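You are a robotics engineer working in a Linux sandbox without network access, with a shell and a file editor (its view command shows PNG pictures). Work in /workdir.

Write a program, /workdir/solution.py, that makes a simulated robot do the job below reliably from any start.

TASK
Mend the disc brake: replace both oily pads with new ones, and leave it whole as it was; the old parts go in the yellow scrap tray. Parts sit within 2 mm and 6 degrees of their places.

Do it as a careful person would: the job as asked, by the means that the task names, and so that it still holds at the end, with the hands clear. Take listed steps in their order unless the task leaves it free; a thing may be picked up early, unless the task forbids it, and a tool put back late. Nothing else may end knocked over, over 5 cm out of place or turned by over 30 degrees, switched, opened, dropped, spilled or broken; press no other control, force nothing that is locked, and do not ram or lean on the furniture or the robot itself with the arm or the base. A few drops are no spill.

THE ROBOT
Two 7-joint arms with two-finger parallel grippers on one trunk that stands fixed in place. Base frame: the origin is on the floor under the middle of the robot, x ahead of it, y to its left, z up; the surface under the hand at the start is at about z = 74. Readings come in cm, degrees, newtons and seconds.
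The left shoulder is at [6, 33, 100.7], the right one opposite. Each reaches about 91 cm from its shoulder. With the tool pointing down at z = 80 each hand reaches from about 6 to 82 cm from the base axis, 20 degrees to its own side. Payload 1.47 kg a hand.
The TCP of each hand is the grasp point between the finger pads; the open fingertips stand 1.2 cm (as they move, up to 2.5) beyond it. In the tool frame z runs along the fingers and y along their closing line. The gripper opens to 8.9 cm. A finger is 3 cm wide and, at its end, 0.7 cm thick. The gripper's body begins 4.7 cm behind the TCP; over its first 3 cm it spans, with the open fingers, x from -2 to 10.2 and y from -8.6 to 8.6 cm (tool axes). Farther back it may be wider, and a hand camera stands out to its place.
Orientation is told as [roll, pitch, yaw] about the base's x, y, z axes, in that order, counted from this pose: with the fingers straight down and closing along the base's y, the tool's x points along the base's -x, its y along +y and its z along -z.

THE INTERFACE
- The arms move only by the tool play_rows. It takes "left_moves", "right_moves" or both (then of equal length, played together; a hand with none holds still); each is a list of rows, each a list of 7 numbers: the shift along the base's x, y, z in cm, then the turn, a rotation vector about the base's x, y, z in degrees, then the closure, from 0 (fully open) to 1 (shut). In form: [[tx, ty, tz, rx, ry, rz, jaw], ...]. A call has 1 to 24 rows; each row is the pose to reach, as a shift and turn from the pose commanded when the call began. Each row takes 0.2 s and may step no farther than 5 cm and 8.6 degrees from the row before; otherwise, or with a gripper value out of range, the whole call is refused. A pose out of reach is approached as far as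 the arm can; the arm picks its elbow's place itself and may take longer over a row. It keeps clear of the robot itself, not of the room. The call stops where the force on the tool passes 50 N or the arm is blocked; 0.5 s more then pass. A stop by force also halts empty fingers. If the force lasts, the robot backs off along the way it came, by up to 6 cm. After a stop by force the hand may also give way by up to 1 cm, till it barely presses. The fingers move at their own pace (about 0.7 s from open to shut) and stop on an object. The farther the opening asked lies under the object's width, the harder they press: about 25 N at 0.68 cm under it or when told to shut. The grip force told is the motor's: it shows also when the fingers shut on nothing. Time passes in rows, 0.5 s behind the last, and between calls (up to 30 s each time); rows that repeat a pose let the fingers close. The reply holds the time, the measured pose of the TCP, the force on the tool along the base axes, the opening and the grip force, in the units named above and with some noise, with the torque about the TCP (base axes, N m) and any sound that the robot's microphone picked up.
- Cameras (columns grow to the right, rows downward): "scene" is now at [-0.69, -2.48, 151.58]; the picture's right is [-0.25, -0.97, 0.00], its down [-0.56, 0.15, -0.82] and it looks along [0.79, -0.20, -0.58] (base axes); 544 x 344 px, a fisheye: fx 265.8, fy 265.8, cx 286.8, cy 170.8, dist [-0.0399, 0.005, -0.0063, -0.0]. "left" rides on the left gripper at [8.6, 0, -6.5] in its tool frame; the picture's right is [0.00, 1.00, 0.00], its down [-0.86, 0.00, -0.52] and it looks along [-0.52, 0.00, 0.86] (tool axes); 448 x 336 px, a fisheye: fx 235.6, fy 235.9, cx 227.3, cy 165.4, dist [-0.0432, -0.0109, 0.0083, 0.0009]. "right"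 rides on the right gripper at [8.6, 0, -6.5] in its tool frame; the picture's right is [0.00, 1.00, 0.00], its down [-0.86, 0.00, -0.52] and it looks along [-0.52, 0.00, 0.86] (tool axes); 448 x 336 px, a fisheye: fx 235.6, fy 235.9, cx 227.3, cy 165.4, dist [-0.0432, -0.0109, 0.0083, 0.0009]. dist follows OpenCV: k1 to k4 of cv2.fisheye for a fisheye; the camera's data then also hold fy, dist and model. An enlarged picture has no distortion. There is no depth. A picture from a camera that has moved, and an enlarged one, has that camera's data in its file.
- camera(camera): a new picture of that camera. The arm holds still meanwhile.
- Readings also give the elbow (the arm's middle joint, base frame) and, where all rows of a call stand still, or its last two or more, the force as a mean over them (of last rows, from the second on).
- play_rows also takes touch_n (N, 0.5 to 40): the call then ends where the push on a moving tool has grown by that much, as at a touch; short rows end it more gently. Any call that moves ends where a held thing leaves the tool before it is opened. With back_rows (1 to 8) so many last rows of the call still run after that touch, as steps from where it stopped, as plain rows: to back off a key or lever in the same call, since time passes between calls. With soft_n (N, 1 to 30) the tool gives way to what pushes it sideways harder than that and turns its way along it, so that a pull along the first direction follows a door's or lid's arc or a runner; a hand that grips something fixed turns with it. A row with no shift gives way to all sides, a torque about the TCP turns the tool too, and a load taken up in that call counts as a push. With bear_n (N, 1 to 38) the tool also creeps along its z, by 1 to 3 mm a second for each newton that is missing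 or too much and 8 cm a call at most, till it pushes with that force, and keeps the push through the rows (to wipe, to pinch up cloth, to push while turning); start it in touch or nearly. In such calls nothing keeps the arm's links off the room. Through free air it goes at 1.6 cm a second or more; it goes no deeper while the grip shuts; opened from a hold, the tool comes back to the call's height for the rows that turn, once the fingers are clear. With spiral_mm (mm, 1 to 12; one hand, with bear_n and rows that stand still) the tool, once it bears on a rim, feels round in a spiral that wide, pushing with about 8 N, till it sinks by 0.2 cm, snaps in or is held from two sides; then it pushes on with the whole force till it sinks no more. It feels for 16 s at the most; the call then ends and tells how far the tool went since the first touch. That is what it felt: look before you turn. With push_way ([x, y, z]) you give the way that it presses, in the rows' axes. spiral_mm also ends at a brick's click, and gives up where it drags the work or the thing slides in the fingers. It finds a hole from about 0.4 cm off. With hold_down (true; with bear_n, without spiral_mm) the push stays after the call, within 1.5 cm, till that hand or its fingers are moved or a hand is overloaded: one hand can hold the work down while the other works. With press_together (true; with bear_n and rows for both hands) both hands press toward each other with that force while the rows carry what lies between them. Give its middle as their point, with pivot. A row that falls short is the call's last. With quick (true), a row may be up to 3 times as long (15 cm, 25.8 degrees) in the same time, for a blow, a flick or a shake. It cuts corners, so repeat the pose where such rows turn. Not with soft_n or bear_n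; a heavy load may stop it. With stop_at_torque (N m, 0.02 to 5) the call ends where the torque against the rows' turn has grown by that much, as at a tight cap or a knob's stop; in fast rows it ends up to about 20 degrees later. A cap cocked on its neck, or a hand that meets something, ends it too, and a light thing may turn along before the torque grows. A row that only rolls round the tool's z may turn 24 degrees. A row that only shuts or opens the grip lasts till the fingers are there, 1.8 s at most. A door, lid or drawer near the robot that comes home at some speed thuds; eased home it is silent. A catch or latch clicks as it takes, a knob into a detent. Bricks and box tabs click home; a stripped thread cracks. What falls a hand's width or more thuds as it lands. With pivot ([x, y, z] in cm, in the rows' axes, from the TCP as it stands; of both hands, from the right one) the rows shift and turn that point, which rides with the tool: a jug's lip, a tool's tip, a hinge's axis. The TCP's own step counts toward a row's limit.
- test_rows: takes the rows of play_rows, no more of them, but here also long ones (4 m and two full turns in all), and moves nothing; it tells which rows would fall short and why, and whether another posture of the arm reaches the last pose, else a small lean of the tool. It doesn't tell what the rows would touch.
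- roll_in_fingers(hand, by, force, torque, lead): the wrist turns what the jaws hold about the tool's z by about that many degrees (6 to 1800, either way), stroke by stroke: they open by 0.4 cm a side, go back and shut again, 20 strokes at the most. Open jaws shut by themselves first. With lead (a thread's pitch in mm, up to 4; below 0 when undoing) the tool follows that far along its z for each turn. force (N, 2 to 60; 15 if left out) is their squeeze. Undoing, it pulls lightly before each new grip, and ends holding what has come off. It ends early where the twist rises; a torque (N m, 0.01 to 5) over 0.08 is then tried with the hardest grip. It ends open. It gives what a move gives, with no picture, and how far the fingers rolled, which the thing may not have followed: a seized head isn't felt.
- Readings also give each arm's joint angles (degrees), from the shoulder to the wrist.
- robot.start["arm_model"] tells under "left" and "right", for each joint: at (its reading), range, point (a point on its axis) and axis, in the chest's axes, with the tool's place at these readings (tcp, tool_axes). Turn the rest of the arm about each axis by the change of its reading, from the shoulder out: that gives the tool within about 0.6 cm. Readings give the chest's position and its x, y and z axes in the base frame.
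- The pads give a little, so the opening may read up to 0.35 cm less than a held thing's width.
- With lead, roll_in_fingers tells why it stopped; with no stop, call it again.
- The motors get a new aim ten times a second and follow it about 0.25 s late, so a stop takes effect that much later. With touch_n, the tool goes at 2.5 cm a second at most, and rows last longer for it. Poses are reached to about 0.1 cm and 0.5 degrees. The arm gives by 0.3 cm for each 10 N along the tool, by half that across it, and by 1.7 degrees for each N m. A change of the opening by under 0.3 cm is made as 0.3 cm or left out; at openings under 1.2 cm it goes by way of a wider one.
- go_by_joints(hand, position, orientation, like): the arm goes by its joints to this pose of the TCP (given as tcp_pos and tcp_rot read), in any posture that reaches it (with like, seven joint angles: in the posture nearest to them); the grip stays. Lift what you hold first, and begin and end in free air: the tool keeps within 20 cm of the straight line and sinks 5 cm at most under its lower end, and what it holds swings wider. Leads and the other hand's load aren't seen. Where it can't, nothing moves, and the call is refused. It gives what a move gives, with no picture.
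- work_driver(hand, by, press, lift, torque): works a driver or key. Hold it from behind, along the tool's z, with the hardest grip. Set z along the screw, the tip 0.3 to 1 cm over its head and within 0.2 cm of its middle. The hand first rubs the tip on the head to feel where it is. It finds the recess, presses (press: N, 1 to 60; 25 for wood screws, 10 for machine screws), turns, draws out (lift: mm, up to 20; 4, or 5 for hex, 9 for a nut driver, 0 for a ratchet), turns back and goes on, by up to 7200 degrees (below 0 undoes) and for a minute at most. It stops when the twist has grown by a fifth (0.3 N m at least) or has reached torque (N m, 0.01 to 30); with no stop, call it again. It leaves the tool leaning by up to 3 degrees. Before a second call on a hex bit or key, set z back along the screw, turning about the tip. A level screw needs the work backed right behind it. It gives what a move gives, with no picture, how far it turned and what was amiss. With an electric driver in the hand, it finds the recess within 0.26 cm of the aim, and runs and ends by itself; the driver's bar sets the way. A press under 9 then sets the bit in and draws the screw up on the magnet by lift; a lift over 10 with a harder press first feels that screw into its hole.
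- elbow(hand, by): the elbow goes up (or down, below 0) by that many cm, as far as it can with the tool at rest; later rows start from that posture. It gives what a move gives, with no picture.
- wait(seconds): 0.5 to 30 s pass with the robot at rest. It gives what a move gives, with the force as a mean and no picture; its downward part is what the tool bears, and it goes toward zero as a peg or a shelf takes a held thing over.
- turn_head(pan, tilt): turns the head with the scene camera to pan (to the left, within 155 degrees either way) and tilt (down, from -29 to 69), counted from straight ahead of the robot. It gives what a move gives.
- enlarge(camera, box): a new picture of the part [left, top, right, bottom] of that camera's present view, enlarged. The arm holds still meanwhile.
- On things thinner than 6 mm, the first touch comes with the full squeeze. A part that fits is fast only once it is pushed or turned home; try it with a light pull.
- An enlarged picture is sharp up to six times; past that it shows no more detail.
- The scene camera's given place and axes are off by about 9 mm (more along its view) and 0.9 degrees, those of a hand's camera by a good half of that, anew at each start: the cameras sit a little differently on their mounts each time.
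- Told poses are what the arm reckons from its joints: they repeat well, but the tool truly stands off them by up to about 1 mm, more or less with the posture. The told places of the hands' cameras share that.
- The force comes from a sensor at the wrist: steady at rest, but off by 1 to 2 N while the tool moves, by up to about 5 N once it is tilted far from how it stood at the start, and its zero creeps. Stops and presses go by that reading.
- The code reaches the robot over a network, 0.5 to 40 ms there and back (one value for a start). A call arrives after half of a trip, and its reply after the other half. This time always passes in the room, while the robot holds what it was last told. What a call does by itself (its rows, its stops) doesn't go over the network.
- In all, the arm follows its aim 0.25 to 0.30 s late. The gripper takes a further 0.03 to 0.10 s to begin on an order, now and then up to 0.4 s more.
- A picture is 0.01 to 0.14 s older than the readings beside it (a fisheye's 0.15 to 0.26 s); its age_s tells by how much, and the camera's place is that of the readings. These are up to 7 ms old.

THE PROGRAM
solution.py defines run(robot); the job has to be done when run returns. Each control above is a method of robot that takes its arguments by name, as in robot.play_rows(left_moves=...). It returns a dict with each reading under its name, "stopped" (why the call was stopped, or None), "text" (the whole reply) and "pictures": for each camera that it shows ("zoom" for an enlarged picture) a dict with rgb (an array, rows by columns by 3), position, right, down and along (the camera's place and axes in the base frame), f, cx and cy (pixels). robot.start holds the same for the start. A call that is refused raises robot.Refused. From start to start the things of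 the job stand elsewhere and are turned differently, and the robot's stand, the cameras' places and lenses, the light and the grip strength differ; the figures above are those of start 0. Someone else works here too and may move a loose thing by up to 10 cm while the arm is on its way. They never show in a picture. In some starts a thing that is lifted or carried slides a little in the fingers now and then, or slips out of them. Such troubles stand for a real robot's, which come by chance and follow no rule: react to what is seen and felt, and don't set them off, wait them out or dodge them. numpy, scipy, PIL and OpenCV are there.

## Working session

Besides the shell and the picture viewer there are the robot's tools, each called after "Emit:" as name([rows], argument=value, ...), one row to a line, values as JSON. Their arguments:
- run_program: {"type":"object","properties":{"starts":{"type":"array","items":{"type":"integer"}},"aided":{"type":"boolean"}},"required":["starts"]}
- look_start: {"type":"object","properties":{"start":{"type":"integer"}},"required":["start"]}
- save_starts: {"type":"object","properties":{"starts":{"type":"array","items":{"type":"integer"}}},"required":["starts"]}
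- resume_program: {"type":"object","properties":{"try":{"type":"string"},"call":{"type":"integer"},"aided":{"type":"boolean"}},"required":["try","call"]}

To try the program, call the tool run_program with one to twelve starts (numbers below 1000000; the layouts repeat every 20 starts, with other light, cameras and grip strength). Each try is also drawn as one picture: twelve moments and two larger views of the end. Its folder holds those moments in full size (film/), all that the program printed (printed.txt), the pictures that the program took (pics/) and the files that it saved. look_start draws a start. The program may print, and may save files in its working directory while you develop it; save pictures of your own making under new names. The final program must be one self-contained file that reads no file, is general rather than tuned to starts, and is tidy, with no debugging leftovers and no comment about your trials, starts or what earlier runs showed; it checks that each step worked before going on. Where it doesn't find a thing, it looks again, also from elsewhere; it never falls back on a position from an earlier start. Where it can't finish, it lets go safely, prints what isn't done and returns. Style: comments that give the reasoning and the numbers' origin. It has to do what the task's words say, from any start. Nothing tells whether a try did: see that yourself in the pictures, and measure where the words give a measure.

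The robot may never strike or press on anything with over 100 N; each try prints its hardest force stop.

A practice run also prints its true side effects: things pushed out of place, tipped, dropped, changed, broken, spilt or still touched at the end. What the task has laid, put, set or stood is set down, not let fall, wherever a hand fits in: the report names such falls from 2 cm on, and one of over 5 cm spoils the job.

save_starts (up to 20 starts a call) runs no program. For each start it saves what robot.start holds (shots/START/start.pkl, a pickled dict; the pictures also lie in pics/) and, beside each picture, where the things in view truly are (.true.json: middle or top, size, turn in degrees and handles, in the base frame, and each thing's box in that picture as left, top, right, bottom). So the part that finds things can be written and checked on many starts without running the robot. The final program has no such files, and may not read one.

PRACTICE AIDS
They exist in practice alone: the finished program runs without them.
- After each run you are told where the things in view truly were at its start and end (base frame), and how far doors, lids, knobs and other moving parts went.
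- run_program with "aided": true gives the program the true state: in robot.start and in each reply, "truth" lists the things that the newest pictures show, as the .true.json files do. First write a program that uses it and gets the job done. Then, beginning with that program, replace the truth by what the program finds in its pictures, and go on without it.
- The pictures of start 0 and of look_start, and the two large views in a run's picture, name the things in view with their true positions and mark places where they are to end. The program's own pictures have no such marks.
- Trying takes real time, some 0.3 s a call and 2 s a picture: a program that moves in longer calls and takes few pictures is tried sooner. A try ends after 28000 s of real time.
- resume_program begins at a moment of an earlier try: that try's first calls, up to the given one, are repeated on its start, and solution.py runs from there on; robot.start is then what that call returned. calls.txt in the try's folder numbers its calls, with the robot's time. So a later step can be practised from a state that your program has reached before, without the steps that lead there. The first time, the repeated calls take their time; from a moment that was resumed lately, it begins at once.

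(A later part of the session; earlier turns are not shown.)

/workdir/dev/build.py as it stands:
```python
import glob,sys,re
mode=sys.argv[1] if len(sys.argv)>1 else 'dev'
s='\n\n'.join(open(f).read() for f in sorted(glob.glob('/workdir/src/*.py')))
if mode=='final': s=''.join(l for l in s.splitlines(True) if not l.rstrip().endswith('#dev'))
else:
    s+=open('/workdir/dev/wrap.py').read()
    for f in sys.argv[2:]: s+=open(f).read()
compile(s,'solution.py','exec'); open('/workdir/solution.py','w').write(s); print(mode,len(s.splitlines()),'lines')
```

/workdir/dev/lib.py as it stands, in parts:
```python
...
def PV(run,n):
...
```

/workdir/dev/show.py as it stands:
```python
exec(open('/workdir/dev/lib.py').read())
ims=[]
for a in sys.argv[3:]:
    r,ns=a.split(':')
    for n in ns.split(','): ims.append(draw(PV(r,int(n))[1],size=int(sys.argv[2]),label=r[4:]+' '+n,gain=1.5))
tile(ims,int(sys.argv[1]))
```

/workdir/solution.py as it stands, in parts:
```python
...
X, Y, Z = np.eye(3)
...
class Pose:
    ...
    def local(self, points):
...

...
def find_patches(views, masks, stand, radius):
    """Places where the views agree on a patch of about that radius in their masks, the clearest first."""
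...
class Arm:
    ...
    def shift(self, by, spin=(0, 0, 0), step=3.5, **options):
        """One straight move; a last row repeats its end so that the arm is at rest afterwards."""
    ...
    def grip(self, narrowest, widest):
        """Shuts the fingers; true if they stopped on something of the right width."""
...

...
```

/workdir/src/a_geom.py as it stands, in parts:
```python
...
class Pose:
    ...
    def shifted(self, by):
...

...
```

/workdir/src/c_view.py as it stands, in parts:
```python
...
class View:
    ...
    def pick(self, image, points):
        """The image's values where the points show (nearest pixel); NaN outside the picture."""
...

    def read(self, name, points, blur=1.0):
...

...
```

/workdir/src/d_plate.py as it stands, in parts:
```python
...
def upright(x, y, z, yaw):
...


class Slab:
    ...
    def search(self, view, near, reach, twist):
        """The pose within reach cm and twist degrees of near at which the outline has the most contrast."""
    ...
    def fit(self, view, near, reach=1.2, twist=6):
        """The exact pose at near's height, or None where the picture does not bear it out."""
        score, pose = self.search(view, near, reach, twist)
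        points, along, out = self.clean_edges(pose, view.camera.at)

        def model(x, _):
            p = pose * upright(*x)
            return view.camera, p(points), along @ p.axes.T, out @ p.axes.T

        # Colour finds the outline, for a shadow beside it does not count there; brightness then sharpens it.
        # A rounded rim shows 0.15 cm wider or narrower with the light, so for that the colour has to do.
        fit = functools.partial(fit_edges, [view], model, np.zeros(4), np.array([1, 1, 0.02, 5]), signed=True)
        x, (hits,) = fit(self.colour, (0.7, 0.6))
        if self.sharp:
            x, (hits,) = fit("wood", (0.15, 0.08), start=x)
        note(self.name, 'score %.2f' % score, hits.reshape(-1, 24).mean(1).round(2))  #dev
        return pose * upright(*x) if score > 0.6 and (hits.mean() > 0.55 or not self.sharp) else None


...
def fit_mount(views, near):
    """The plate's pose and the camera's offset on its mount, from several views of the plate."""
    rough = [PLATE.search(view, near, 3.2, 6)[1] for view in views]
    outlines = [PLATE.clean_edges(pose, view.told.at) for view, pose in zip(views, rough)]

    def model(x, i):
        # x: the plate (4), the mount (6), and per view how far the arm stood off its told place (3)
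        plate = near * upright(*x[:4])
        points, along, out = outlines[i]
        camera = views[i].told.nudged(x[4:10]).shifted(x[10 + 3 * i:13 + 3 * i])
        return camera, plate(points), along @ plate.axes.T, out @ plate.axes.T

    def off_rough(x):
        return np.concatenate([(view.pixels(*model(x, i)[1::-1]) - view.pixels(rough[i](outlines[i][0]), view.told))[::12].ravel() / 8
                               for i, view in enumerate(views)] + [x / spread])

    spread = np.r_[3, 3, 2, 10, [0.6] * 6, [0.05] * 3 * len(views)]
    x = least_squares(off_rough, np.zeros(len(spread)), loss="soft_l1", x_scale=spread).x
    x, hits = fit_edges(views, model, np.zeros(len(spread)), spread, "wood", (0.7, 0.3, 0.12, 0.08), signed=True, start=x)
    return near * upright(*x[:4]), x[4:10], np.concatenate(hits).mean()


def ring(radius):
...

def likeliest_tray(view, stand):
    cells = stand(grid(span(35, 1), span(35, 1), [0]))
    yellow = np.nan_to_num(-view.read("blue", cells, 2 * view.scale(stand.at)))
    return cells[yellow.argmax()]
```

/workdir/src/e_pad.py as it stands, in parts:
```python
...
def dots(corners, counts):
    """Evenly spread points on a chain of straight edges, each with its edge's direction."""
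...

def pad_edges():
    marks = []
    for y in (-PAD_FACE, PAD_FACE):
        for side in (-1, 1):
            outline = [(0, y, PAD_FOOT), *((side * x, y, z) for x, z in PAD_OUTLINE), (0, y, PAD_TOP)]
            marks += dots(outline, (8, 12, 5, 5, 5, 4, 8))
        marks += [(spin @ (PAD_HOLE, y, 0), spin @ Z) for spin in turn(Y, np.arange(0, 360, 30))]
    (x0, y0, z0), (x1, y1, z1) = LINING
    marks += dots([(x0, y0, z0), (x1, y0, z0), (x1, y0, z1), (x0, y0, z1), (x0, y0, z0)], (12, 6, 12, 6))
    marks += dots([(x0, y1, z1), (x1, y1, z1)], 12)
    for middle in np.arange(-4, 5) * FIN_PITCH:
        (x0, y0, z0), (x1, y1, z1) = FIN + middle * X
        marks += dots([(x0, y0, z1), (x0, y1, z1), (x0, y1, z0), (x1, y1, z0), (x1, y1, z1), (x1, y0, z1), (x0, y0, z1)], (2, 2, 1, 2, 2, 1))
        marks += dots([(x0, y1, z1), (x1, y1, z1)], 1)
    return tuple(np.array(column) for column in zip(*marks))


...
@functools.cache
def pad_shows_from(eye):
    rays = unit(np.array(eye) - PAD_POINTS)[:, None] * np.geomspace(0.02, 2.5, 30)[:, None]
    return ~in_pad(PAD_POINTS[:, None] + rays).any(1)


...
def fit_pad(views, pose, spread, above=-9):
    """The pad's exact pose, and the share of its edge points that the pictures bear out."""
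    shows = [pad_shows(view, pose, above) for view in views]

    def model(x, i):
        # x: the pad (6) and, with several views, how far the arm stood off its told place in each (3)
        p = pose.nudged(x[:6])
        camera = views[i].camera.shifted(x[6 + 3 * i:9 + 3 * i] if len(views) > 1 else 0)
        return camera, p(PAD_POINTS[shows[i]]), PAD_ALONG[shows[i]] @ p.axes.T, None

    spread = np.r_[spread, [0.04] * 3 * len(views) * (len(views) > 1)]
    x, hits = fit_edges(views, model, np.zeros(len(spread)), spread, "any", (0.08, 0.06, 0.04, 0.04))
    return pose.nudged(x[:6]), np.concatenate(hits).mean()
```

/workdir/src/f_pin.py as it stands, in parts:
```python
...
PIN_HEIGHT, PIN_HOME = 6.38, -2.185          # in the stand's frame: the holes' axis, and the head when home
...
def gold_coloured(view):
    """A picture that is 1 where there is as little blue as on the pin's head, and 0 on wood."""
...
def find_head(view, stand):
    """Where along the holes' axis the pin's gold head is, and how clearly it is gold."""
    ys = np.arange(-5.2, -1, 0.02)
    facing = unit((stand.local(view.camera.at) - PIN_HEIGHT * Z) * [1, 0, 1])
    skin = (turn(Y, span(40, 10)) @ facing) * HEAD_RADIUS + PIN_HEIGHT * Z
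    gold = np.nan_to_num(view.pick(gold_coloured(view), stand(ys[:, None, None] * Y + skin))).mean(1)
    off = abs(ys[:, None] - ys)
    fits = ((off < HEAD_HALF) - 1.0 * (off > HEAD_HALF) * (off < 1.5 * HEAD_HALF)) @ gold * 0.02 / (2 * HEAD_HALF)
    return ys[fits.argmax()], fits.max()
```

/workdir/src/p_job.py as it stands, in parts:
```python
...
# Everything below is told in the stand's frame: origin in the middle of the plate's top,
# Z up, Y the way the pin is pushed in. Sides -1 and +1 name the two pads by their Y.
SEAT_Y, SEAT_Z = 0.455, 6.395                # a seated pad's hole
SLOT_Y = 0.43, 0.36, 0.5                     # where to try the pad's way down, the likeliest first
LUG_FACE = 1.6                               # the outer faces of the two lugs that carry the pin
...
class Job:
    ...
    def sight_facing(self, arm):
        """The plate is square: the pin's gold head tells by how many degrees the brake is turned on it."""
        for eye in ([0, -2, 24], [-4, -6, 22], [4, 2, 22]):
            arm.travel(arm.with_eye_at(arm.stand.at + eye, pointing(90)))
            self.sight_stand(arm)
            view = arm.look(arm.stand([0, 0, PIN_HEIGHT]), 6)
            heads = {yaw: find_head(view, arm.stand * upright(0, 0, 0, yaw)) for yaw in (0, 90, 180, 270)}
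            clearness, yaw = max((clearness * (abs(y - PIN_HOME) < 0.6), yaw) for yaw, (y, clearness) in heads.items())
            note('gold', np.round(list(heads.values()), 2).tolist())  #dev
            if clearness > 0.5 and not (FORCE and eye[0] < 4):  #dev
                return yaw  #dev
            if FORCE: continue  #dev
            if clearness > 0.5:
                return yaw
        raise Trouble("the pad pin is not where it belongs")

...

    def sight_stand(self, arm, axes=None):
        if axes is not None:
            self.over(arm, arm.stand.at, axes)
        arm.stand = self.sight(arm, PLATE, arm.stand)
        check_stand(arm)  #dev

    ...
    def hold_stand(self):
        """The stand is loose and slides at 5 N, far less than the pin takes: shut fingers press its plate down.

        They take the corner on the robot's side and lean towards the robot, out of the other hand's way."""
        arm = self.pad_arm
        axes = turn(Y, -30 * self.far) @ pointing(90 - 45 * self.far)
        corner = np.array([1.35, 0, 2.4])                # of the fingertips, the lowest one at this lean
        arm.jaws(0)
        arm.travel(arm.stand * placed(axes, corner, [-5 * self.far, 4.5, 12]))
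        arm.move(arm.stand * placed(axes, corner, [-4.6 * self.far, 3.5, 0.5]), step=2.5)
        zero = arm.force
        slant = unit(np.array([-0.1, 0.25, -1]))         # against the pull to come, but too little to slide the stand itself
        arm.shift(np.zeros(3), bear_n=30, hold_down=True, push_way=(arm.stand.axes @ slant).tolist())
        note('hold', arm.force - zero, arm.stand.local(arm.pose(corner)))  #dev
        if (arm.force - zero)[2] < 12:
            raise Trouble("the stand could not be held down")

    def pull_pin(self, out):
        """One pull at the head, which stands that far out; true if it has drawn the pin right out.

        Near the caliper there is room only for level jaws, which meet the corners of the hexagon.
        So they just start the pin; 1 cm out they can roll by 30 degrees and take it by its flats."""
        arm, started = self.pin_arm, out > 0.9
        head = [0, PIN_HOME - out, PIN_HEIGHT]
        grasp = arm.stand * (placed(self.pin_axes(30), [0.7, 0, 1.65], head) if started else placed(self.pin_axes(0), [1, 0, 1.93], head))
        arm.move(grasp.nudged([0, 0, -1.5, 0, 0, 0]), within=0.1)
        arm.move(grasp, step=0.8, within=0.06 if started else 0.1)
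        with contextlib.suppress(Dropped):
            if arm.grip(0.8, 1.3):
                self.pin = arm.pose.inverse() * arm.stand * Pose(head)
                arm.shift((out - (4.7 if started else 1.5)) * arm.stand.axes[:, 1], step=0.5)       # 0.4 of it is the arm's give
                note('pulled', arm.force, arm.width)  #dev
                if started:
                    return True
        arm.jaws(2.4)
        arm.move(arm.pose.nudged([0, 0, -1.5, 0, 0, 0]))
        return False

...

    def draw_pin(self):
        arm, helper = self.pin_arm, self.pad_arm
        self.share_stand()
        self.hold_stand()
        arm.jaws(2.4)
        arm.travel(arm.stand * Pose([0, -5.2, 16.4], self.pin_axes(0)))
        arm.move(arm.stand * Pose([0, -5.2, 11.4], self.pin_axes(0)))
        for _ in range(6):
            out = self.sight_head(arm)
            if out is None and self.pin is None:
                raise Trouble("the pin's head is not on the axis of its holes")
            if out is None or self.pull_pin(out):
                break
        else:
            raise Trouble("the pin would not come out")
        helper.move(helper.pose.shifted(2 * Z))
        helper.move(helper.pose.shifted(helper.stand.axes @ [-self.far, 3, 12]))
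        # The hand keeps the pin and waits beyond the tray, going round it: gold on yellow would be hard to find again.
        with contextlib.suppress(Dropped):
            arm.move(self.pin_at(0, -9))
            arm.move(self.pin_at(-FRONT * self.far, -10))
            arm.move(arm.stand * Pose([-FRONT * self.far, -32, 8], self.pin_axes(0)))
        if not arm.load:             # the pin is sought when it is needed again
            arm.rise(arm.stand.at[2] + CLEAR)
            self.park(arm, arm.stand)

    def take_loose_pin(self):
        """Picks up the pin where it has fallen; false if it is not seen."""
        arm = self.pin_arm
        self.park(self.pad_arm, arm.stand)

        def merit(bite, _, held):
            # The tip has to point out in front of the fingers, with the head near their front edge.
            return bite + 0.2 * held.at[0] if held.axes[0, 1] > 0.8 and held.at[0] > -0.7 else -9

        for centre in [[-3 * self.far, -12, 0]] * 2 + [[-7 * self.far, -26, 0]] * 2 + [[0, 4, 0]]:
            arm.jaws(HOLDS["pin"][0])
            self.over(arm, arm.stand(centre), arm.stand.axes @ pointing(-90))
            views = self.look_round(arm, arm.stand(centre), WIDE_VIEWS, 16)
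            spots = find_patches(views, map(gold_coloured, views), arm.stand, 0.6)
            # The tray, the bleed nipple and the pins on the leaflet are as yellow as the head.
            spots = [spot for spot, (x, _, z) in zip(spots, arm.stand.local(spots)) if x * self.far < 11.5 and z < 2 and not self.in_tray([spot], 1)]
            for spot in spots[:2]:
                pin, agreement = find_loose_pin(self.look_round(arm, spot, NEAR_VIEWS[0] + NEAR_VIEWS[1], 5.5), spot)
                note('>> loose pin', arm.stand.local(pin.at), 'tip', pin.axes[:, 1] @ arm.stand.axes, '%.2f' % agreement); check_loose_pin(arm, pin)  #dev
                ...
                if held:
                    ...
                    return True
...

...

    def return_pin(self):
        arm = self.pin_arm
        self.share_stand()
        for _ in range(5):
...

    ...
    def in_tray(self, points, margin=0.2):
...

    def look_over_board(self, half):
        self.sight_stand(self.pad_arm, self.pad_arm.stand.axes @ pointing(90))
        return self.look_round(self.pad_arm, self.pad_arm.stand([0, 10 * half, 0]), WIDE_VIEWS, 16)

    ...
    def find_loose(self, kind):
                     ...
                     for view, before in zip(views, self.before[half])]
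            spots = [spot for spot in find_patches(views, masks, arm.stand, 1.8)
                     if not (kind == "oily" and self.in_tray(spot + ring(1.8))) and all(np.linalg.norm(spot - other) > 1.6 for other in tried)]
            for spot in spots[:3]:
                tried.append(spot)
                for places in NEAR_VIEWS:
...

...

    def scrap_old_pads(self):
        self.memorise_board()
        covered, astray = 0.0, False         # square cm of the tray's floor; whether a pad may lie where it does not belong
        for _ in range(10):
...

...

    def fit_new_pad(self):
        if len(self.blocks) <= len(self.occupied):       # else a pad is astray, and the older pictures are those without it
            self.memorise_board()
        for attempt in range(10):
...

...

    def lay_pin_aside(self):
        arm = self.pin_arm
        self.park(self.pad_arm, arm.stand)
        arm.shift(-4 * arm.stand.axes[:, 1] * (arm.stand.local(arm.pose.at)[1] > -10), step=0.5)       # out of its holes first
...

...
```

```bash
cd /workdir; grep -h "gold" runs/035_*/log.txt | cut -c1-150; echo; for s in 133 134 136 137; do grep -h "seat \|second view\|head out" runs/035_start$s/log.txt | sed 's/\[.*\]//' | awk '{ $1="";$2=""; printf "%s;", $0} /head out|second/{printf "\n"}'; echo; done; python3 dev/show.py 3 420 035_start135:53,57,61 035_start138:53,57,61
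```

```text
 52  64.0 gold [[-2.16, 0.96], [-5.2, 0.0], [-5.2, 0.0], [-5.2, 0.0]]
 56  66.1 gold [[-2.14, 0.92], [-2.44, 0.0], [-5.2, 0.0], [-1.98, 0.0]]
 60  68.4 gold [[-2.14, 0.94], [-5.2, 0.0], [-5.2, 0.0], [-5.2, 0.0]]
 52  59.8 gold [[-2.14, 0.97], [-1.76, 0.0], [-5.2, 0.0], [-1.76, 0.0]]
 56  61.9 gold [[-2.22, 0.88], [-4.28, 0.01], [-1.58, 0.0], [-1.58, 0.0]]
 60  65.7 gold [[-2.2, 0.98], [-1.72, 0.0], [-5.2, 0.0], [-1.66, 0.0]]
 52  63.1 gold [[-2.16, 0.97], [-2.42, 0.0], [-5.2, 0.0], [-2.66, 0.0]]
 56  65.5 gold [[-2.18, 0.95], [-4.52, 0.0], [-5.2, 0.01], [-1.7, 0.0]]
 60  68.0 gold [[-2.16, 0.22], [-5.2, 0.0], [-5.2, 0.0], [-5.2, 0.0]]
 52  59.6 gold [[-2.14, 0.99], [-1.58, 0.01], [-4.32, 0.0], [-1.58, 0.01]]
 56  61.6 gold [[-2.2, 0.86], [-1.58, 0.01], [-5.2, 0.01], [-1.58, 0.02]]
 60  65.4 gold [[-2.16, 0.98], [-5.2, 0.0], [-5.2, 0.0], [-2.12, 0.0]]
 49  61.3 gold [[-2.16, 0.97], [-4.86, 0.06], [-4.3, 0.05], [-1.66, 0.01]]
 53  63.5 gold [[-2.16, 0.86], [-3.56, 0.1], [-4.64, 0.06], [-1.58, 0.07]]
 57  65.8 gold [[-2.16, 0.9], [-1.58, 0.01], [-5.2, 0.02], [-1.98, 0.02]]
 52  62.8 gold [[-2.12, 0.99], [-4.74, 0.02], [-4.46, 0.02], [-1.86, 0.0]]
 56  65.0 gold [[-2.14, 0.92], [-3.38, 0.07], [-4.64, 0.03], [-1.58, 0.01]]
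 60  69.1 gold [[-1.74, 0.0], [-1.58, 0.0], [-5.2, 0.0], [-4.16, 0.05]]

  head out -0.04 0.92;
  head out -0.02 0.93;
  head out 1.04 0.97;
  head out 1.04 0.90;
  seat -1 red 0.26 0.78;  seat 1 red 0.25 0.91;  ^second view;
  seat -1 red 0.27 0.77;  seat 1 red 0.25 0.85;  seat -1 red 1.44 0.46;  seat 1 red 0.25 0.90;  ^second view;
  seat -1 red 1.33 0.42;  seat 1 red 0.25 0.90;  seat -1 red 1.44 0.43;  seat 1 red 1.18 0.20;  ^second view;
  seat -1 red 1.30 0.46;  seat 1 red 1.39 0.25;  seat -1 red 0.02 0.70;  seat 1 red 1.43 0.26;  ^second view;
  seat -1 red 0.02 0.65;  seat 1 red 1.42 0.28;  seat -1 red 0.01 0.73;  seat 1 red 0.02 0.72;  ^second view;
  seat -1 red 0.02 0.81;  seat 1 red 0.03 0.75;  head out 1.44 0.97;
  head out 1.46 0.98;
  head out -0.06 0.99;
  head out -0.02 0.99;

  head out -0.02 0.75;
  head out -0.02 0.73;
  head out 1.02 0.91;
  head out 1.04 0.74;
  seat -1 red 0.29 0.64;  seat 1 red 0.28 0.90;  ^second view;
  seat -1 red 0.31 0.75;  seat 1 red 0.29 0.85;  seat -1 red 1.46 0.50;  seat 1 red 0.28 0.83;  ^second view;
  seat -1 red 1.47 0.58;  seat 1 red 0.28 0.87;  seat -1 red 1.47 0.56;  seat 1 red 1.47 0.47;  ^second view;
  seat -1 red 1.46 0.53;  seat 1 red 1.46 0.36;  seat -1 red 0.06 0.50;  seat 1 red 1.48 0.42;  ^second view;
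  seat -1 red 0.06 0.67;  seat 1 red 1.48 0.38;  seat -1 red 0.06 0.64;  seat 1 red 0.06 0.70;  ^second view;
  seat -1 red 0.06 0.71;  seat 1 red 0.07 0.67;  head out 1.48 0.98;
  head out 1.50 0.98;
  head out -0.02 0.98;
  head out -0.04 0.99;

  head out -0.00 0.79;
  head out 0.02 0.72;
  head out 1.12 0.94;
  head out 1.08 0.72;
  seat -1 red 0.32 0.75;  seat 1 red 0.30 0.89;  ^second view;
  seat -1 red 0.32 0.78;  seat 1 red 0.30 0.85;  seat -1 red 1.48 0.38;  seat 1 red 0.30 0.89;  ^second view;
  seat -1 red 1.46 0.45;  seat 1 red 0.30 0.84;  seat -1 red 1.45 0.35;  seat 1 red 1.15 0.22;  ^second view;
  seat -1 red 1.46 0.49;  seat 1 red 1.42 0.14;  seat -1 red 0.06 0.65;  seat 1 red 0.94 0.23;  ^second view;
  seat -1 red 0.07 0.73;  seat 1 red 1.42 0.24;  seat -1 red 0.06 0.70;  seat 1 red 0.06 0.69;  ^second view;
  seat -1 red 0.07 0.74;  seat 1 red 0.07 0.68;  head out 1.52 0.98;
  head out 1.56 0.97;
  head out -0.04 0.98;
  head out -0.04 0.99;

  head out -0.06 0.95;
  head out -0.08 0.94;
  head out 1.16 0.98;
  head out 1.14 0.97;
  seat -1 red 0.36 0.72;  seat 1 red 0.35 0.86;  ^second view;
  seat -1 red 0.35 0.77;  seat 1 red 0.34 0.79;  seat -1 red 1.52 0.43;  seat 1 red 0.34 0.85;  ^second view;
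  seat -1 red 1.45 0.49;  seat 1 red 0.34 0.82;  seat -1 red 1.51 0.50;  seat 1 red 1.52 0.28;  ^second view;
  seat -1 red 1.52 0.51;  seat 1 red 1.41 0.22;  seat -1 red 0.10 0.60;  seat 1 red 1.53 0.29;  ^second view;
  seat -1 red 0.11 0.74;  seat 1 red 1.53 0.20;  seat -1 red 0.10 0.74;  seat 1 red 0.10 0.74;  ^second view;
  seat -1 red 0.11 0.82;  seat 1 red 0.12 0.69;  head out 1.52 0.98;
  head out 1.50 0.98;
  head out -0.02 0.99;
  head out -0.02 0.99;
Traceback (most recent call last):
  File "/workdir/dev/show.py", line 5, in <module>
    for n in ns.split(','): ims.append(draw(PV(r,int(n))[1],size=int(sys.argv[2]),label=r[4:]+' '+n,gain=1.5))
                                            ~~^^^^^^^^^^
  File "<string>", line 28, in PV
  File "<string>", line 6, in load
FileNotFoundError: [Errno 2] No such file or directory: '/workdir/runs/035_start135/p053.pkl'
```

View /workdir/pics/m.png

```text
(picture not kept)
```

```bash
cd /workdir; python3 dev/show.py 3 420 035_start135:52,56,60 035_start138:52,56,60; grep -h "head out" runs/03[1-5]_*/log.txt | awk '{print $NF}' | sort -n | head -12 | tr '\n' ' '
```

```text
0.56 0.58 0.62 0.63 0.64 0.66 0.66 0.66 0.67 0.67 0.67 0.69 
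```

View /workdir/pics/m.png

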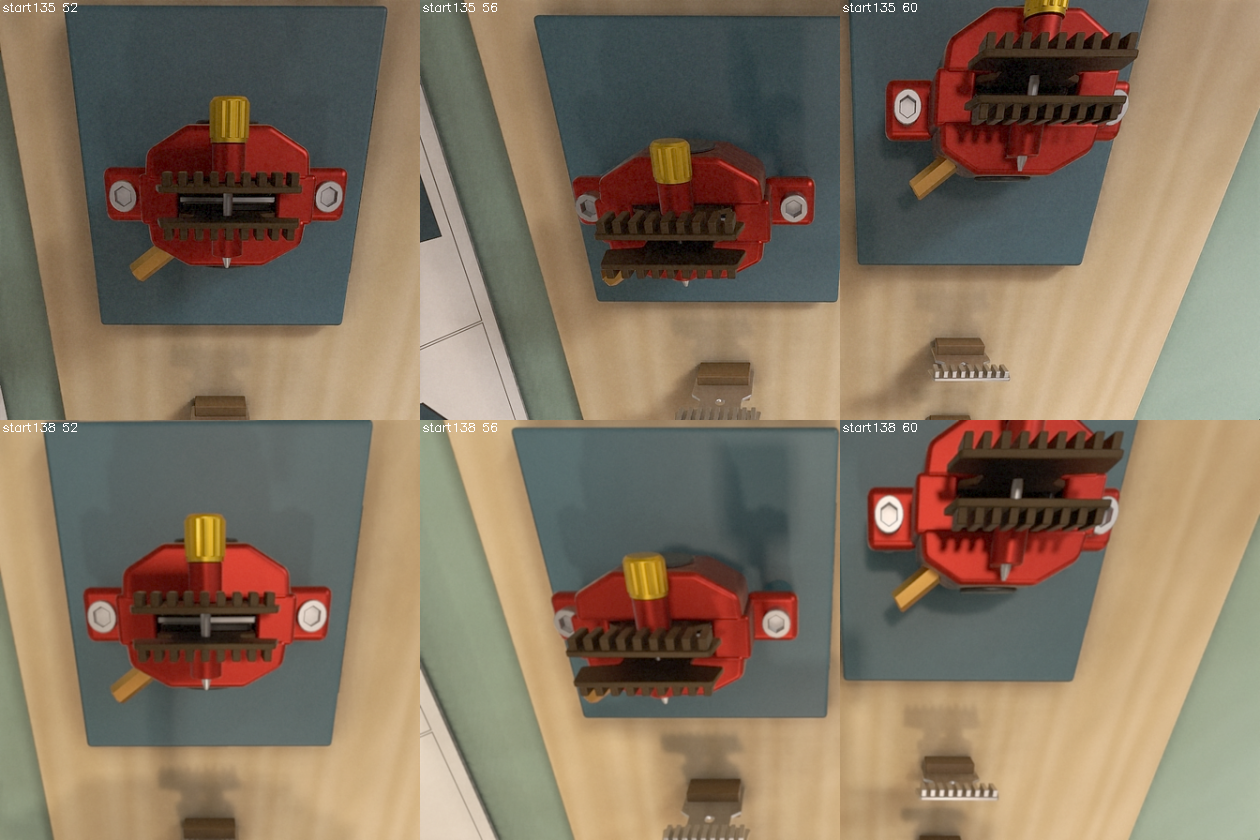

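```bash
cd /workdir; sed -i 's/\[4, 2, 22\]/[4, -5, 24]/' src/p_job.py; grep "head out" runs/03[0-5]_*/log.txt | awk '{print $NF, $0}' | sort -n | head -9 | tee /tmp/low.txt; python3 dev/show.py 3 400 $(sed -E 's/^[0-9.]+ runs\/([^\/]+)\/log.txt: *([0-9]+).*/\1:\2/' /tmp/low.txt | head -6)
```

```text
0.56 runs/031_start112/log.txt: 73  84.8 head out 0.78 0.56
0.58 runs/031_start112/log.txt: 63  75.1 head out -0.04 0.58
0.61 runs/030_start8/log.txt: 63  71.7 head out -0.06 0.61
0.62 runs/034_start8/log.txt: 63  72.8 head out -0.04 0.62
0.63 runs/030_start10/log.txt: 63  75.0 head out -0.06 0.63
0.63 runs/033_start130/log.txt: 63  70.6 head out -0.02 0.63
0.64 runs/032_start127/log.txt: 63  71.5 head out -0.04 0.64
0.66 runs/031_start108/log.txt: 63  70.2 head out -0.02 0.66
0.66 runs/031_start119/log.txt: 60  75.1 head out -0.04 0.66
```

View /workdir/pics/m.png

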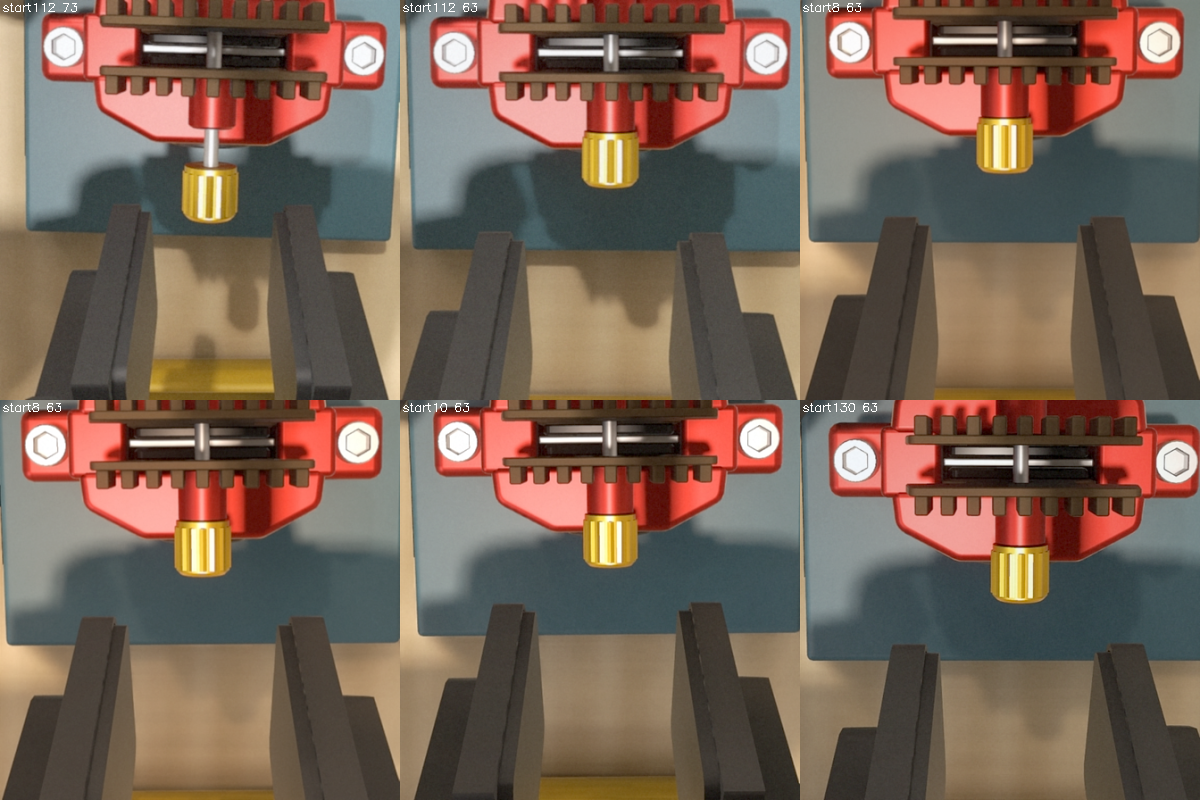

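```bash
cd /workdir; python3 - <<'E'
p='src/f_pin.py'; s=open(p).read()
a='''    gold = np.nan_to_num(view.pick(gold_coloured(view), stand(ys[:, None, None] * Y + skin))).mean(1)
'''
b='''    gold = np.nan_to_num(view.pick(gold_coloured(view), stand(ys[:, None, None] * Y + skin)))
    gold = np.sort(gold)[:, len(skin) // 2:].mean(1)         # white highlights may run along half of its facets
'''
assert a in s; open(p,'w').write(s.replace(a,b))
E
cat > dev/t_head.py <<'E'
exec(open('/workdir/dev/off.py').read())
R=[];G=[]
for lg in sorted(glob.glob('/workdir/runs/03[0-5]_*/log.txt')):
    run=lg.split('/')[-2]
    for l in open(lg):
        m=re.match(r'\s*(\d+)\s+\S+ head out (\S+) (\S+)',l)
        if m:
            p,v=PV(run,int(m[1])); y,c=find_head(v,p['S']); R.append((PIN_HOME-y-float(m[2]),float(m[3]),c,find_head(v,p['S']*upright(0,0,0,180))[1],find_head(v,p['S'].shifted([1.6,0,0]))[1]))
        m=re.match(r'\s*(\d+)\s+\S+ gold',l)
        if m:
            p,v=PV(run,int(m[1])); G.append([find_head(v,p['S']*upright(0,0,0,a))[1] for a in (0,90,180,270)])
print(len(R),len(G)); print(np.percentile(R,[0,1,10,50,90,99,100],axis=0)); print(np.percentile(G,[0,3,10,50,90,99,100],axis=0))
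E
python3 dev/t_head.py
```

```text
196 60
[[-0.025  0.56   0.863  0.     0.   ]
 [-0.025  0.608  0.944  0.     0.   ]
 [-0.005  0.72   0.976  0.     0.   ]
 [-0.005  0.97   0.989  0.     0.   ]
 [-0.005  0.99   0.996  0.     0.024]
 [-0.005  0.99   1.     0.     0.072]
 [ 0.015  0.99   1.001  0.002  0.1  ]]
[[0.    0.    0.    0.   ]
 [0.703 0.    0.    0.   ]
 [0.91  0.    0.    0.   ]
 [0.991 0.004 0.    0.001]
 [0.996 0.039 0.048 0.02 ]
 [1.001 0.086 0.097 0.079]
 [1.003 0.102 0.098 0.119]]
```

```bash
cd /workdir; cat > dev/margins.py <<'E'
import glob,re,sys,numpy as np
np.set_printoptions(suppress=True,linewidth=170,precision=2)
pats={'stand score':r'brake stand score (\S+)','tray score':r'scrap tray score (\S+)','pin agree':r'pin miss .*\] (\S+)$','held':r' held .*\] (\S+)$','new pad':r' new pad .*\] (\S+)$',
'seat red (full)':r'seat -?1 red (0\.[0-6]\d)','seat red (empty)':r'seat -?1 red (0\.[7-9]\d|1\.\d+)','seat agree (full)':r'seat -?1 red 0\.[0-6]\d .*\] (\S+)$','hold':r' hold \[ *\S+ +\S+ +([^\] ]+)',
'grip right':r'grip right (\S+)','grip left':r'grip left (\S+)','pad stopped':r'pad stopped at (\S+)','tip reached':r'tip reached (\S+)','laid':r'laid from (\S+)','squeezed':r'squeezed (\S+)','cpu':r'end; cpu (\S+)'}
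V={k:[] for k in pats}
for lg in sorted(glob.glob('/workdir/runs/%s_*/log.txt'%sys.argv[1])):
    for l in open(lg):
        for k,p in pats.items():
            m=re.search(p,l.rstrip())
            if m: V[k].append((float(m[1]),lg.split('/')[-2]+':'+l.split()[0]))
for k,v in V.items():
    v.sort(); a=np.array([x for x,_ in v]); print('%-18s'%k,len(v),a[:5],np.median(a),a[-4:],v[0][1],v[1][1],v[-1][1])
E
python3 dev/margins.py '03[1235]'; grep -h " tray \[" runs/03[1235]_*/log.txt | sed 's/.*\] \[//; s/\]//' | awk '{printf "%.0f ", $1+$2}' | tr ' ' '\n' | sort -n | uniq -c | tr '\n' ';'
```

```text
stand score        836 [0.64 0.66 0.7  0.7  0.71] 1.0 [1. 1. 1. 1.] 035_start135:59 035_start138:59 035_start138:51
tray score         136 [0.83 0.84 0.92 0.95 0.95] 1.0 [1. 1. 1. 1.] 032_start121:122 033_start132:119 035_start137:200
pin agree          43 [0.56 0.57 0.62 0.63 0.65] 0.77 [0.85 0.85 0.87 0.9 ] 035_start134:374 031_start112:336 032_start124:325
held               290 [0.59 0.6  0.62 0.63 0.64] 0.79 [0.94 0.94 0.94 0.94] 032_start34:329 032_start125:488 032_start17:217
new pad            70 [0.72 0.73 0.73 0.74 0.74] 0.8 [0.92 0.93 0.93 0.93] 032_start125:277 031_start114:210 035_start137:243
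seat red (full)    229 [0.01 0.02 0.02 0.02 0.02] 0.13 [0.35 0.35 0.36 0.37] 035_start133:354 032_start124:245 032_start20:125
seat red (empty)   159 [0.78 0.94 1.15 1.18 1.3 ] 1.46 [1.53 1.53 1.53 1.54] 031_start112:190 035_start136:284 031_start115:245
seat agree (full)  229 [0.47 0.5  0.51 0.52 0.52] 0.76 [0.9  0.91 0.91 0.92] 032_start125:402 035_start134:282 031_start117:144
hold               34 [16.8 17.1 18.9 19.2 19.7] 21.799999999999997 [24.8 25.1 25.5 25.7] 033_start132:57 031_start112:57 033_start131:57
grip right         74 [0.94 0.94 0.95 0.95 0.95] 1.07 [1.09 1.09 1.09 1.12] 031_start112:87 035_start136:91 032_start20:75
grip left          143 [0.53 4.14 4.14 4.14 4.14] 4.16 [4.19 4.19 4.22 4.8 ] 032_start125:322 031_start118:117 032_start125:377
pad stopped        70 [-0.1  -0.07 -0.07 -0.06 -0.06] 0.0 [0.44 1.96 2.02 2.22] 031_start109:250 031_start109:317 031_start113:228
tip reached        32 [0.43 0.47 0.47 0.48 0.49] 0.53 [0.6  0.62 0.62 0.62] 032_start121:349 031_start110:349 035_start133:388
laid               71 [-0.59 -0.15 -0.09 -0.05 -0.05] 0.09 [0.55 0.55 0.56 0.6 ] 032_start125:500 031_start114:134 035_start133:190
squeezed           32 [4.86 4.86 4.87 4.87 4.87] 4.88 [4.9 4.9 4.9 4.9] 032_start123:356 035_start137:408 033_start132:356
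cpu                36 [ 8.  8. 23. 23. 23.] 25.0 [ 37.  38.  48. 103.] 035_start135:61 035_start138:61 032_start125:518
     29 0;      2 1;      1 6;      2 10;      1 13;     42 14;     17 15;      2 19;      3 23;      3 24;      3 25;      4 26;      1 27;     11 28;     11 29;      2 31;      2 34;
```

```bash
cd /workdir; sed -i 's/(\[0, -2, 24\], \[-4, -6, 22\], \[4, -5, 24\])/([0, -4, 25], [-4, -5, 24], [4, -5, 24])/' src/p_job.py; sed -i '/FORCE/d' src/p_job.py; sed -i '/^                return yaw  #dev$/d' src/p_job.py; grep -n "for eye in" -A12 src/p_job.py; python3 dev/build.py final; cat > dev/lint.py <<'E'
import ast,builtins,symtable,re
src=open('/workdir/solution.py').read(); T=ast.parse(src)
loads=[n.id for n in ast.walk(T) if isinstance(n,ast.Name) and isinstance(n.ctx,ast.Load)]; attrs=[n.attr for n in ast.walk(T) if isinstance(n,ast.Attribute) and isinstance(n.ctx,ast.Load)]
top=symtable.symtable(src,'s','exec'); G={s.get_name() for s in top.get_symbols() if s.is_assigned() or s.is_imported() or s.is_namespace()}
print('unused globals',[g for g in G if g not in loads])
def walk(t):
    for s in t.get_symbols():
        if s.is_global() and s.get_name() not in G and not hasattr(builtins,s.get_name()): print('undefined',s.get_name(),t.get_name())
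    for c in t.get_children(): walk(c)
walk(top)
for f in ast.walk(T):
    if isinstance(f,ast.FunctionDef):
        L={n.id for n in ast.walk(f) if isinstance(n,ast.Name) and isinstance(n.ctx,ast.Load)}
        S={n.id for n in ast.walk(f) if isinstance(n,ast.Name) and isinstance(n.ctx,ast.Store)}|{a.arg for a in f.args.args}|{h.name for h in ast.walk(f) if isinstance(h,ast.ExceptHandler) and h.name}
        u=S-L-{'_','self'}
        if u: print('unused in',f.name,u)
        if f.name not in loads+attrs and not f.name.startswith('__'): print('unused def',f.name)
print('unused attrs',{n.attr for n in ast.walk(T) if isinstance(n,ast.Attribute) and isinstance(n.ctx,ast.Store)}-set(attrs))
print('long',[(i+1,len(l)) for i,l in enumerate(src.split('\n')) if len(l)>140])
E
python3 dev/lint.py; grep -n -i "open(\|pickle\|truth\|note(\|#dev\|trial\|\bstarts\?\b.*#\|#.*\bstarts\?\b\|\bruns\?\b" solution.py
```

```text
107:        for eye in ([0, -4, 25], [-4, -5, 24], [4, -5, 24]):
108-            arm.travel(arm.with_eye_at(arm.stand.at + eye, pointing(90)))
109-            self.sight_stand(arm)
110-            view = arm.look(arm.stand([0, 0, PIN_HEIGHT]), 6)
111-            heads = {yaw: find_head(view, arm.stand * upright(0, 0, 0, yaw)) for yaw in (0, 90, 180, 270)}
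112-            clearness, yaw = max((clearness * (abs(y - PIN_HOME) < 0.6), yaw) for yaw, (y, clearness) in heads.items())
113-            note('gold', np.round(list(heads.values()), 2).tolist())  #dev
114-            if clearness > 0.5:
115-                return yaw
116-        raise Trouble("the pad pin is not where it belongs")
117-
118-    def survey(self):
119-        """Measures the place, and gives the pin to the hand on the side of its head."""
final 1570 lines
unused globals []
unused attrs set()
long [(347, 141), (1077, 149), (1302, 143)]
137:        """For eight directions: how clearly an edge runs that way within slack pixels (-1 to 1)."""
153:        run = self.pixels(middle + 0.02 * along) - self.pixels(middle)
154:        way = np.rint(np.arctan2(run[:, 1], run[:, 0]) * 8 / np.pi).astype(int) % 8
450:    gold = np.sort(gold)[:, len(skin) // 2:].mean(1)         # white highlights may run along half of its facets
1123:            # It runs free up to the first pad's hole and takes up to 5 N from there on.
1555:def run(robot):
```

```bash
cd /workdir; python3 - <<'E'
def sub(p,*pairs):
    s=open(p).read()
    for a,b in pairs:
        assert s.count(a)==1,(p,a,s.count(a)); s=s.replace(a,b)
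    open(p,'w').write(s)
sub('src/e_pad.py',('''        marks += dots([(x0, y0, z1), (x0, y1, z1), (x0, y1, z0), (x1, y1, z0), (x1, y1, z1), (x1, y0, z1), (x0, y0, z1)], (2, 2, 1, 2, 2, 1))
''','''        fin = (x0, y0, z1), (x0, y1, z1), (x0, y1, z0), (x1, y1, z0), (x1, y1, z1), (x1, y0, z1), (x0, y0, z1)
        marks += dots(fin, (2, 2, 1, 2, 2, 1))
'''),
('''def pad_edges():
''','''def pad_edges():
    """Points on the edges of a pad's sheet, hole, lining and nine fins, and the edges' directions."""
'''),
('''def pad_shows_from(eye):
''','''def pad_shows_from(eye):
    """Follows a ray from each edge point to the eye; the eye is rounded so that the answers can be kept."""
'''),
('''    """The pad's exact pose, and the share of its edge points that the pictures bear out."""
''','''    """The pad's exact pose, and the share of its edge points that the pictures bear out.

    Fingers, shadows and faint edges keep that agreement at 0.6 to 0.9 for a right pose; chance gives a wrong one 0.2 to 0.5."""
'''))
sub('src/d_plate.py',('''        return pose * upright(*x) if score > 0.6''','''        # The caliper and the hands hide up to a third of the outline.
        return pose * upright(*x) if score > 0.6'''),
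('''def likeliest_tray(view, stand):
''','''def likeliest_tray(view, stand):
    """The largest yellow thing within 35 cm of the stand."""
'''),
('''    spread = np.r_[3, 3, 2, 10, [0.6] * 6, [0.05] * 3 * len(views)]
''','''    # The task gives the errors: about 0.6 cm and 0.6 degrees for a hand's camera, and up to 0.1 cm for the arm.
    spread = np.r_[3, 3, 2, 10, [0.6] * 6, [0.05] * 3 * len(views)]
'''))
sub('src/p_job.py',('''            spots = [spot for spot, (x, _, z) in zip(spots, arm.stand.local(spots)) if x * self.far < 11.5 and z < 2 and not self.in_tray([spot], 1)]
''','''            spots = [spot for spot, (x, _, z) in zip(spots, arm.stand.local(spots))
                     if x * self.far < 11.5 and z < 2 and not self.in_tray([spot], 1)]
'''),
('''            spots = [spot for spot in find_patches(views, masks, arm.stand, 1.8)
                     if not (kind == "oily" and self.in_tray(spot + ring(1.8))) and all(np.linalg.norm(spot - other) > 1.6 for other in tried)]
''','''            spots = [spot for spot in find_patches(views, masks, arm.stand, 1.8)
                     if not (kind == "oily" and self.in_tray(spot + ring(1.8)))
                     and all(np.linalg.norm(spot - other) > 1.6 for other in tried)]
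'''),
('''# Z up, Y the way the pin is pushed in. Sides -1 and +1 name the two pads by their Y.
''','''# Z up, Y the way the pin is pushed in. Sides -1 and +1 name the two pads by their Y.
# The brake's own measures are read off enlarged pictures from calibrated cameras.
'''),
('''            if arm.grip(0.8, 1.3):
''','''            if arm.grip(0.8, 1.3):                       # the head is 0.95 across its flats and 1.1 across its corners
'''),
('''        arm.shift(np.zeros(3), bear_n=30,''','''        arm.shift(np.zeros(3), bear_n=30,'''),
('''        if (arm.force - zero)[2] < 12:
''','''        if (arm.force - zero)[2] < 12:                   # with less, friction would not match the pin's pull
'''),
('''    def return_pin(self):
''','''    def return_pin(self):
        """Brings the pin back into its holes, picking it up first if it has slipped from the hand."""
'''),
('''    def draw_pin(self):
''','''    def draw_pin(self):
        """One hand holds the stand down while the other pulls, until the whole pin is in its fingers."""
'''),
('''    def scrap_old_pads(self):
''','''    def scrap_old_pads(self):
        """Lays the old pads in the tray one by one, and checks after each that more of the tray's floor is covered."""
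'''),
('''    def fit_new_pad(self):
''','''    def fit_new_pad(self):
        """Goes on until one more seat is seen to hold a pad. A pad only goes in hanging straight from a grip on its head."""
'''),
('''    def lay_pin_aside(self):
''','''    def lay_pin_aside(self):
        """On the bare front of the board, for when the job can't be finished."""
'''),
('''    def sight_stand(self, arm, axes=None):
''','''    def sight_stand(self, arm, axes=None):
        """Measures the stand afresh: from where the hand is, or from above it with the tool turned to these axes."""
'''),
('''    def look_over_board(self, half):
''','''    def look_over_board(self, half):
        """Pictures of the half of the board on that side of the brake."""
'''))
E
python3 dev/build.py final; python3 dev/lint.py; grep -n "def take_loose_pin" -B3 -A42 solution.py
```

```text
final 1588 lines
unused globals []
unused attrs set()
long []
1070-            arm.rise(arm.stand.at[2] + CLEAR)
1071-            self.park(arm, arm.stand)
1072-
1073:    def take_loose_pin(self):
1074-        """Picks up the pin where it has fallen; false if it is not seen."""
1075-        arm = self.pin_arm
1076-        self.park(self.pad_arm, arm.stand)
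1077-
1078-        def merit(bite, _, held):
1079-            # The tip has to point out in front of the fingers, with the head near their front edge.
1080-            return bite + 0.2 * held.at[0] if held.axes[0, 1] > 0.8 and held.at[0] > -0.7 else -9
1081-
1082-        for centre in [[-3 * self.far, -12, 0]] * 2 + [[-7 * self.far, -26, 0]] * 2 + [[0, 4, 0]]:
1083-            arm.jaws(HOLDS["pin"][0])
1084-            self.over(arm, arm.stand(centre), arm.stand.axes @ pointing(-90))
1085-            views = self.look_round(arm, arm.stand(centre), WIDE_VIEWS, 16)
1086-            spots = find_patches(views, map(gold_coloured, views), arm.stand, 0.6)
1087-            # The tray, the bleed nipple and the pins on the leaflet are as yellow as the head.
1088-            spots = [spot for spot, (x, _, z) in zip(spots, arm.stand.local(spots))
1089-                     if x * self.far < 11.5 and z < 2 and not self.in_tray([spot], 1)]
1090-            for spot in spots[:2]:
1091-                pin, agreement = find_loose_pin(self.look_round(arm, spot, NEAR_VIEWS[0] + NEAR_VIEWS[1], 5.5), spot)
1092-                held = self.take(arm, pin, *self.choose_grasp(arm, pin, ["pin"], merit)) if agreement > 0.3 else None
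1093-                if held:
1094-                    # In the holes the hand is to be rolled as when it drew the pin, so that the other camera sees past it.
1095-                    self.pin = Pose(held.at * [1, 0, 1], held.axes @ turn(Y, -30 * self.far))
1096-                    self.fly(arm, self.pin_at(-FRONT * self.far, -10))
1097-                    arm.move(self.pin_at(-FRONT * self.far, -10))
1098-                    return True
1099-        return False
1100-
1101-    def aim_pin(self):
1102-        """Lines the held pin up with its holes, the tip 0.8 cm before the lug, by both hands' cameras.
1103-
1104-        Each camera measures the pin against the plate in its own view, so its errors of place drop out."""
1105-        arm, helper = self.pin_arm, self.pad_arm
1106-        aim = Pose([0, -LUG_FACE - 0.8 - PIN_TIP, PIN_HEIGHT])
1107-        for near_enough in (0.15, 0.15, 0.15, 0.22, 0.3):        # the tip's cone finds the hole from 0.15 cm off
1108-            views = []
1109-            for each in (arm, helper):
1110-                self.sight_stand(each)
1111-                views.append(each.look(each.stand(aim([0, 2.5, 0])), 3))
1112-                views[-1].camera = each.stand.inverse() * views[-1].camera
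1113-            tool = arm.stand.inverse() * arm.pose
1114-            pin, agreement = find_pin(views, tool * self.pin, tool.axes[:, 1])
1115-            miss, slant = pin([0, PIN_TIP, 0]) - aim([0, PIN_TIP, 0]), np.degrees(np.cross(pin.axes[:, 1], Y))
```

```bash
cd /workdir; python3 - <<'E'
p='src/p_job.py'; s=open(p).read()
s=s.replace("# the tip's cone finds the hole from 0.15 cm off","# the tip's cone finds the hole from 0.15 cm off; farther, it is felt for")
s=s.replace("        for centre in [[-3 * self.far, -12, 0]] * 2","        # Along the way that it is carried, twice at each place in case a grip fails, and then round the brake.\n        for centre in [[-3 * self.far, -12, 0]] * 2")
open(p,'w').write(s)
E
python3 dev/build.py final; python3 dev/lint.py; cp solution.py dev/solution_v2.py; cp -r src dev/src_036
```

```text
final 1589 lines
unused globals []
unused attrs set()
long []
```

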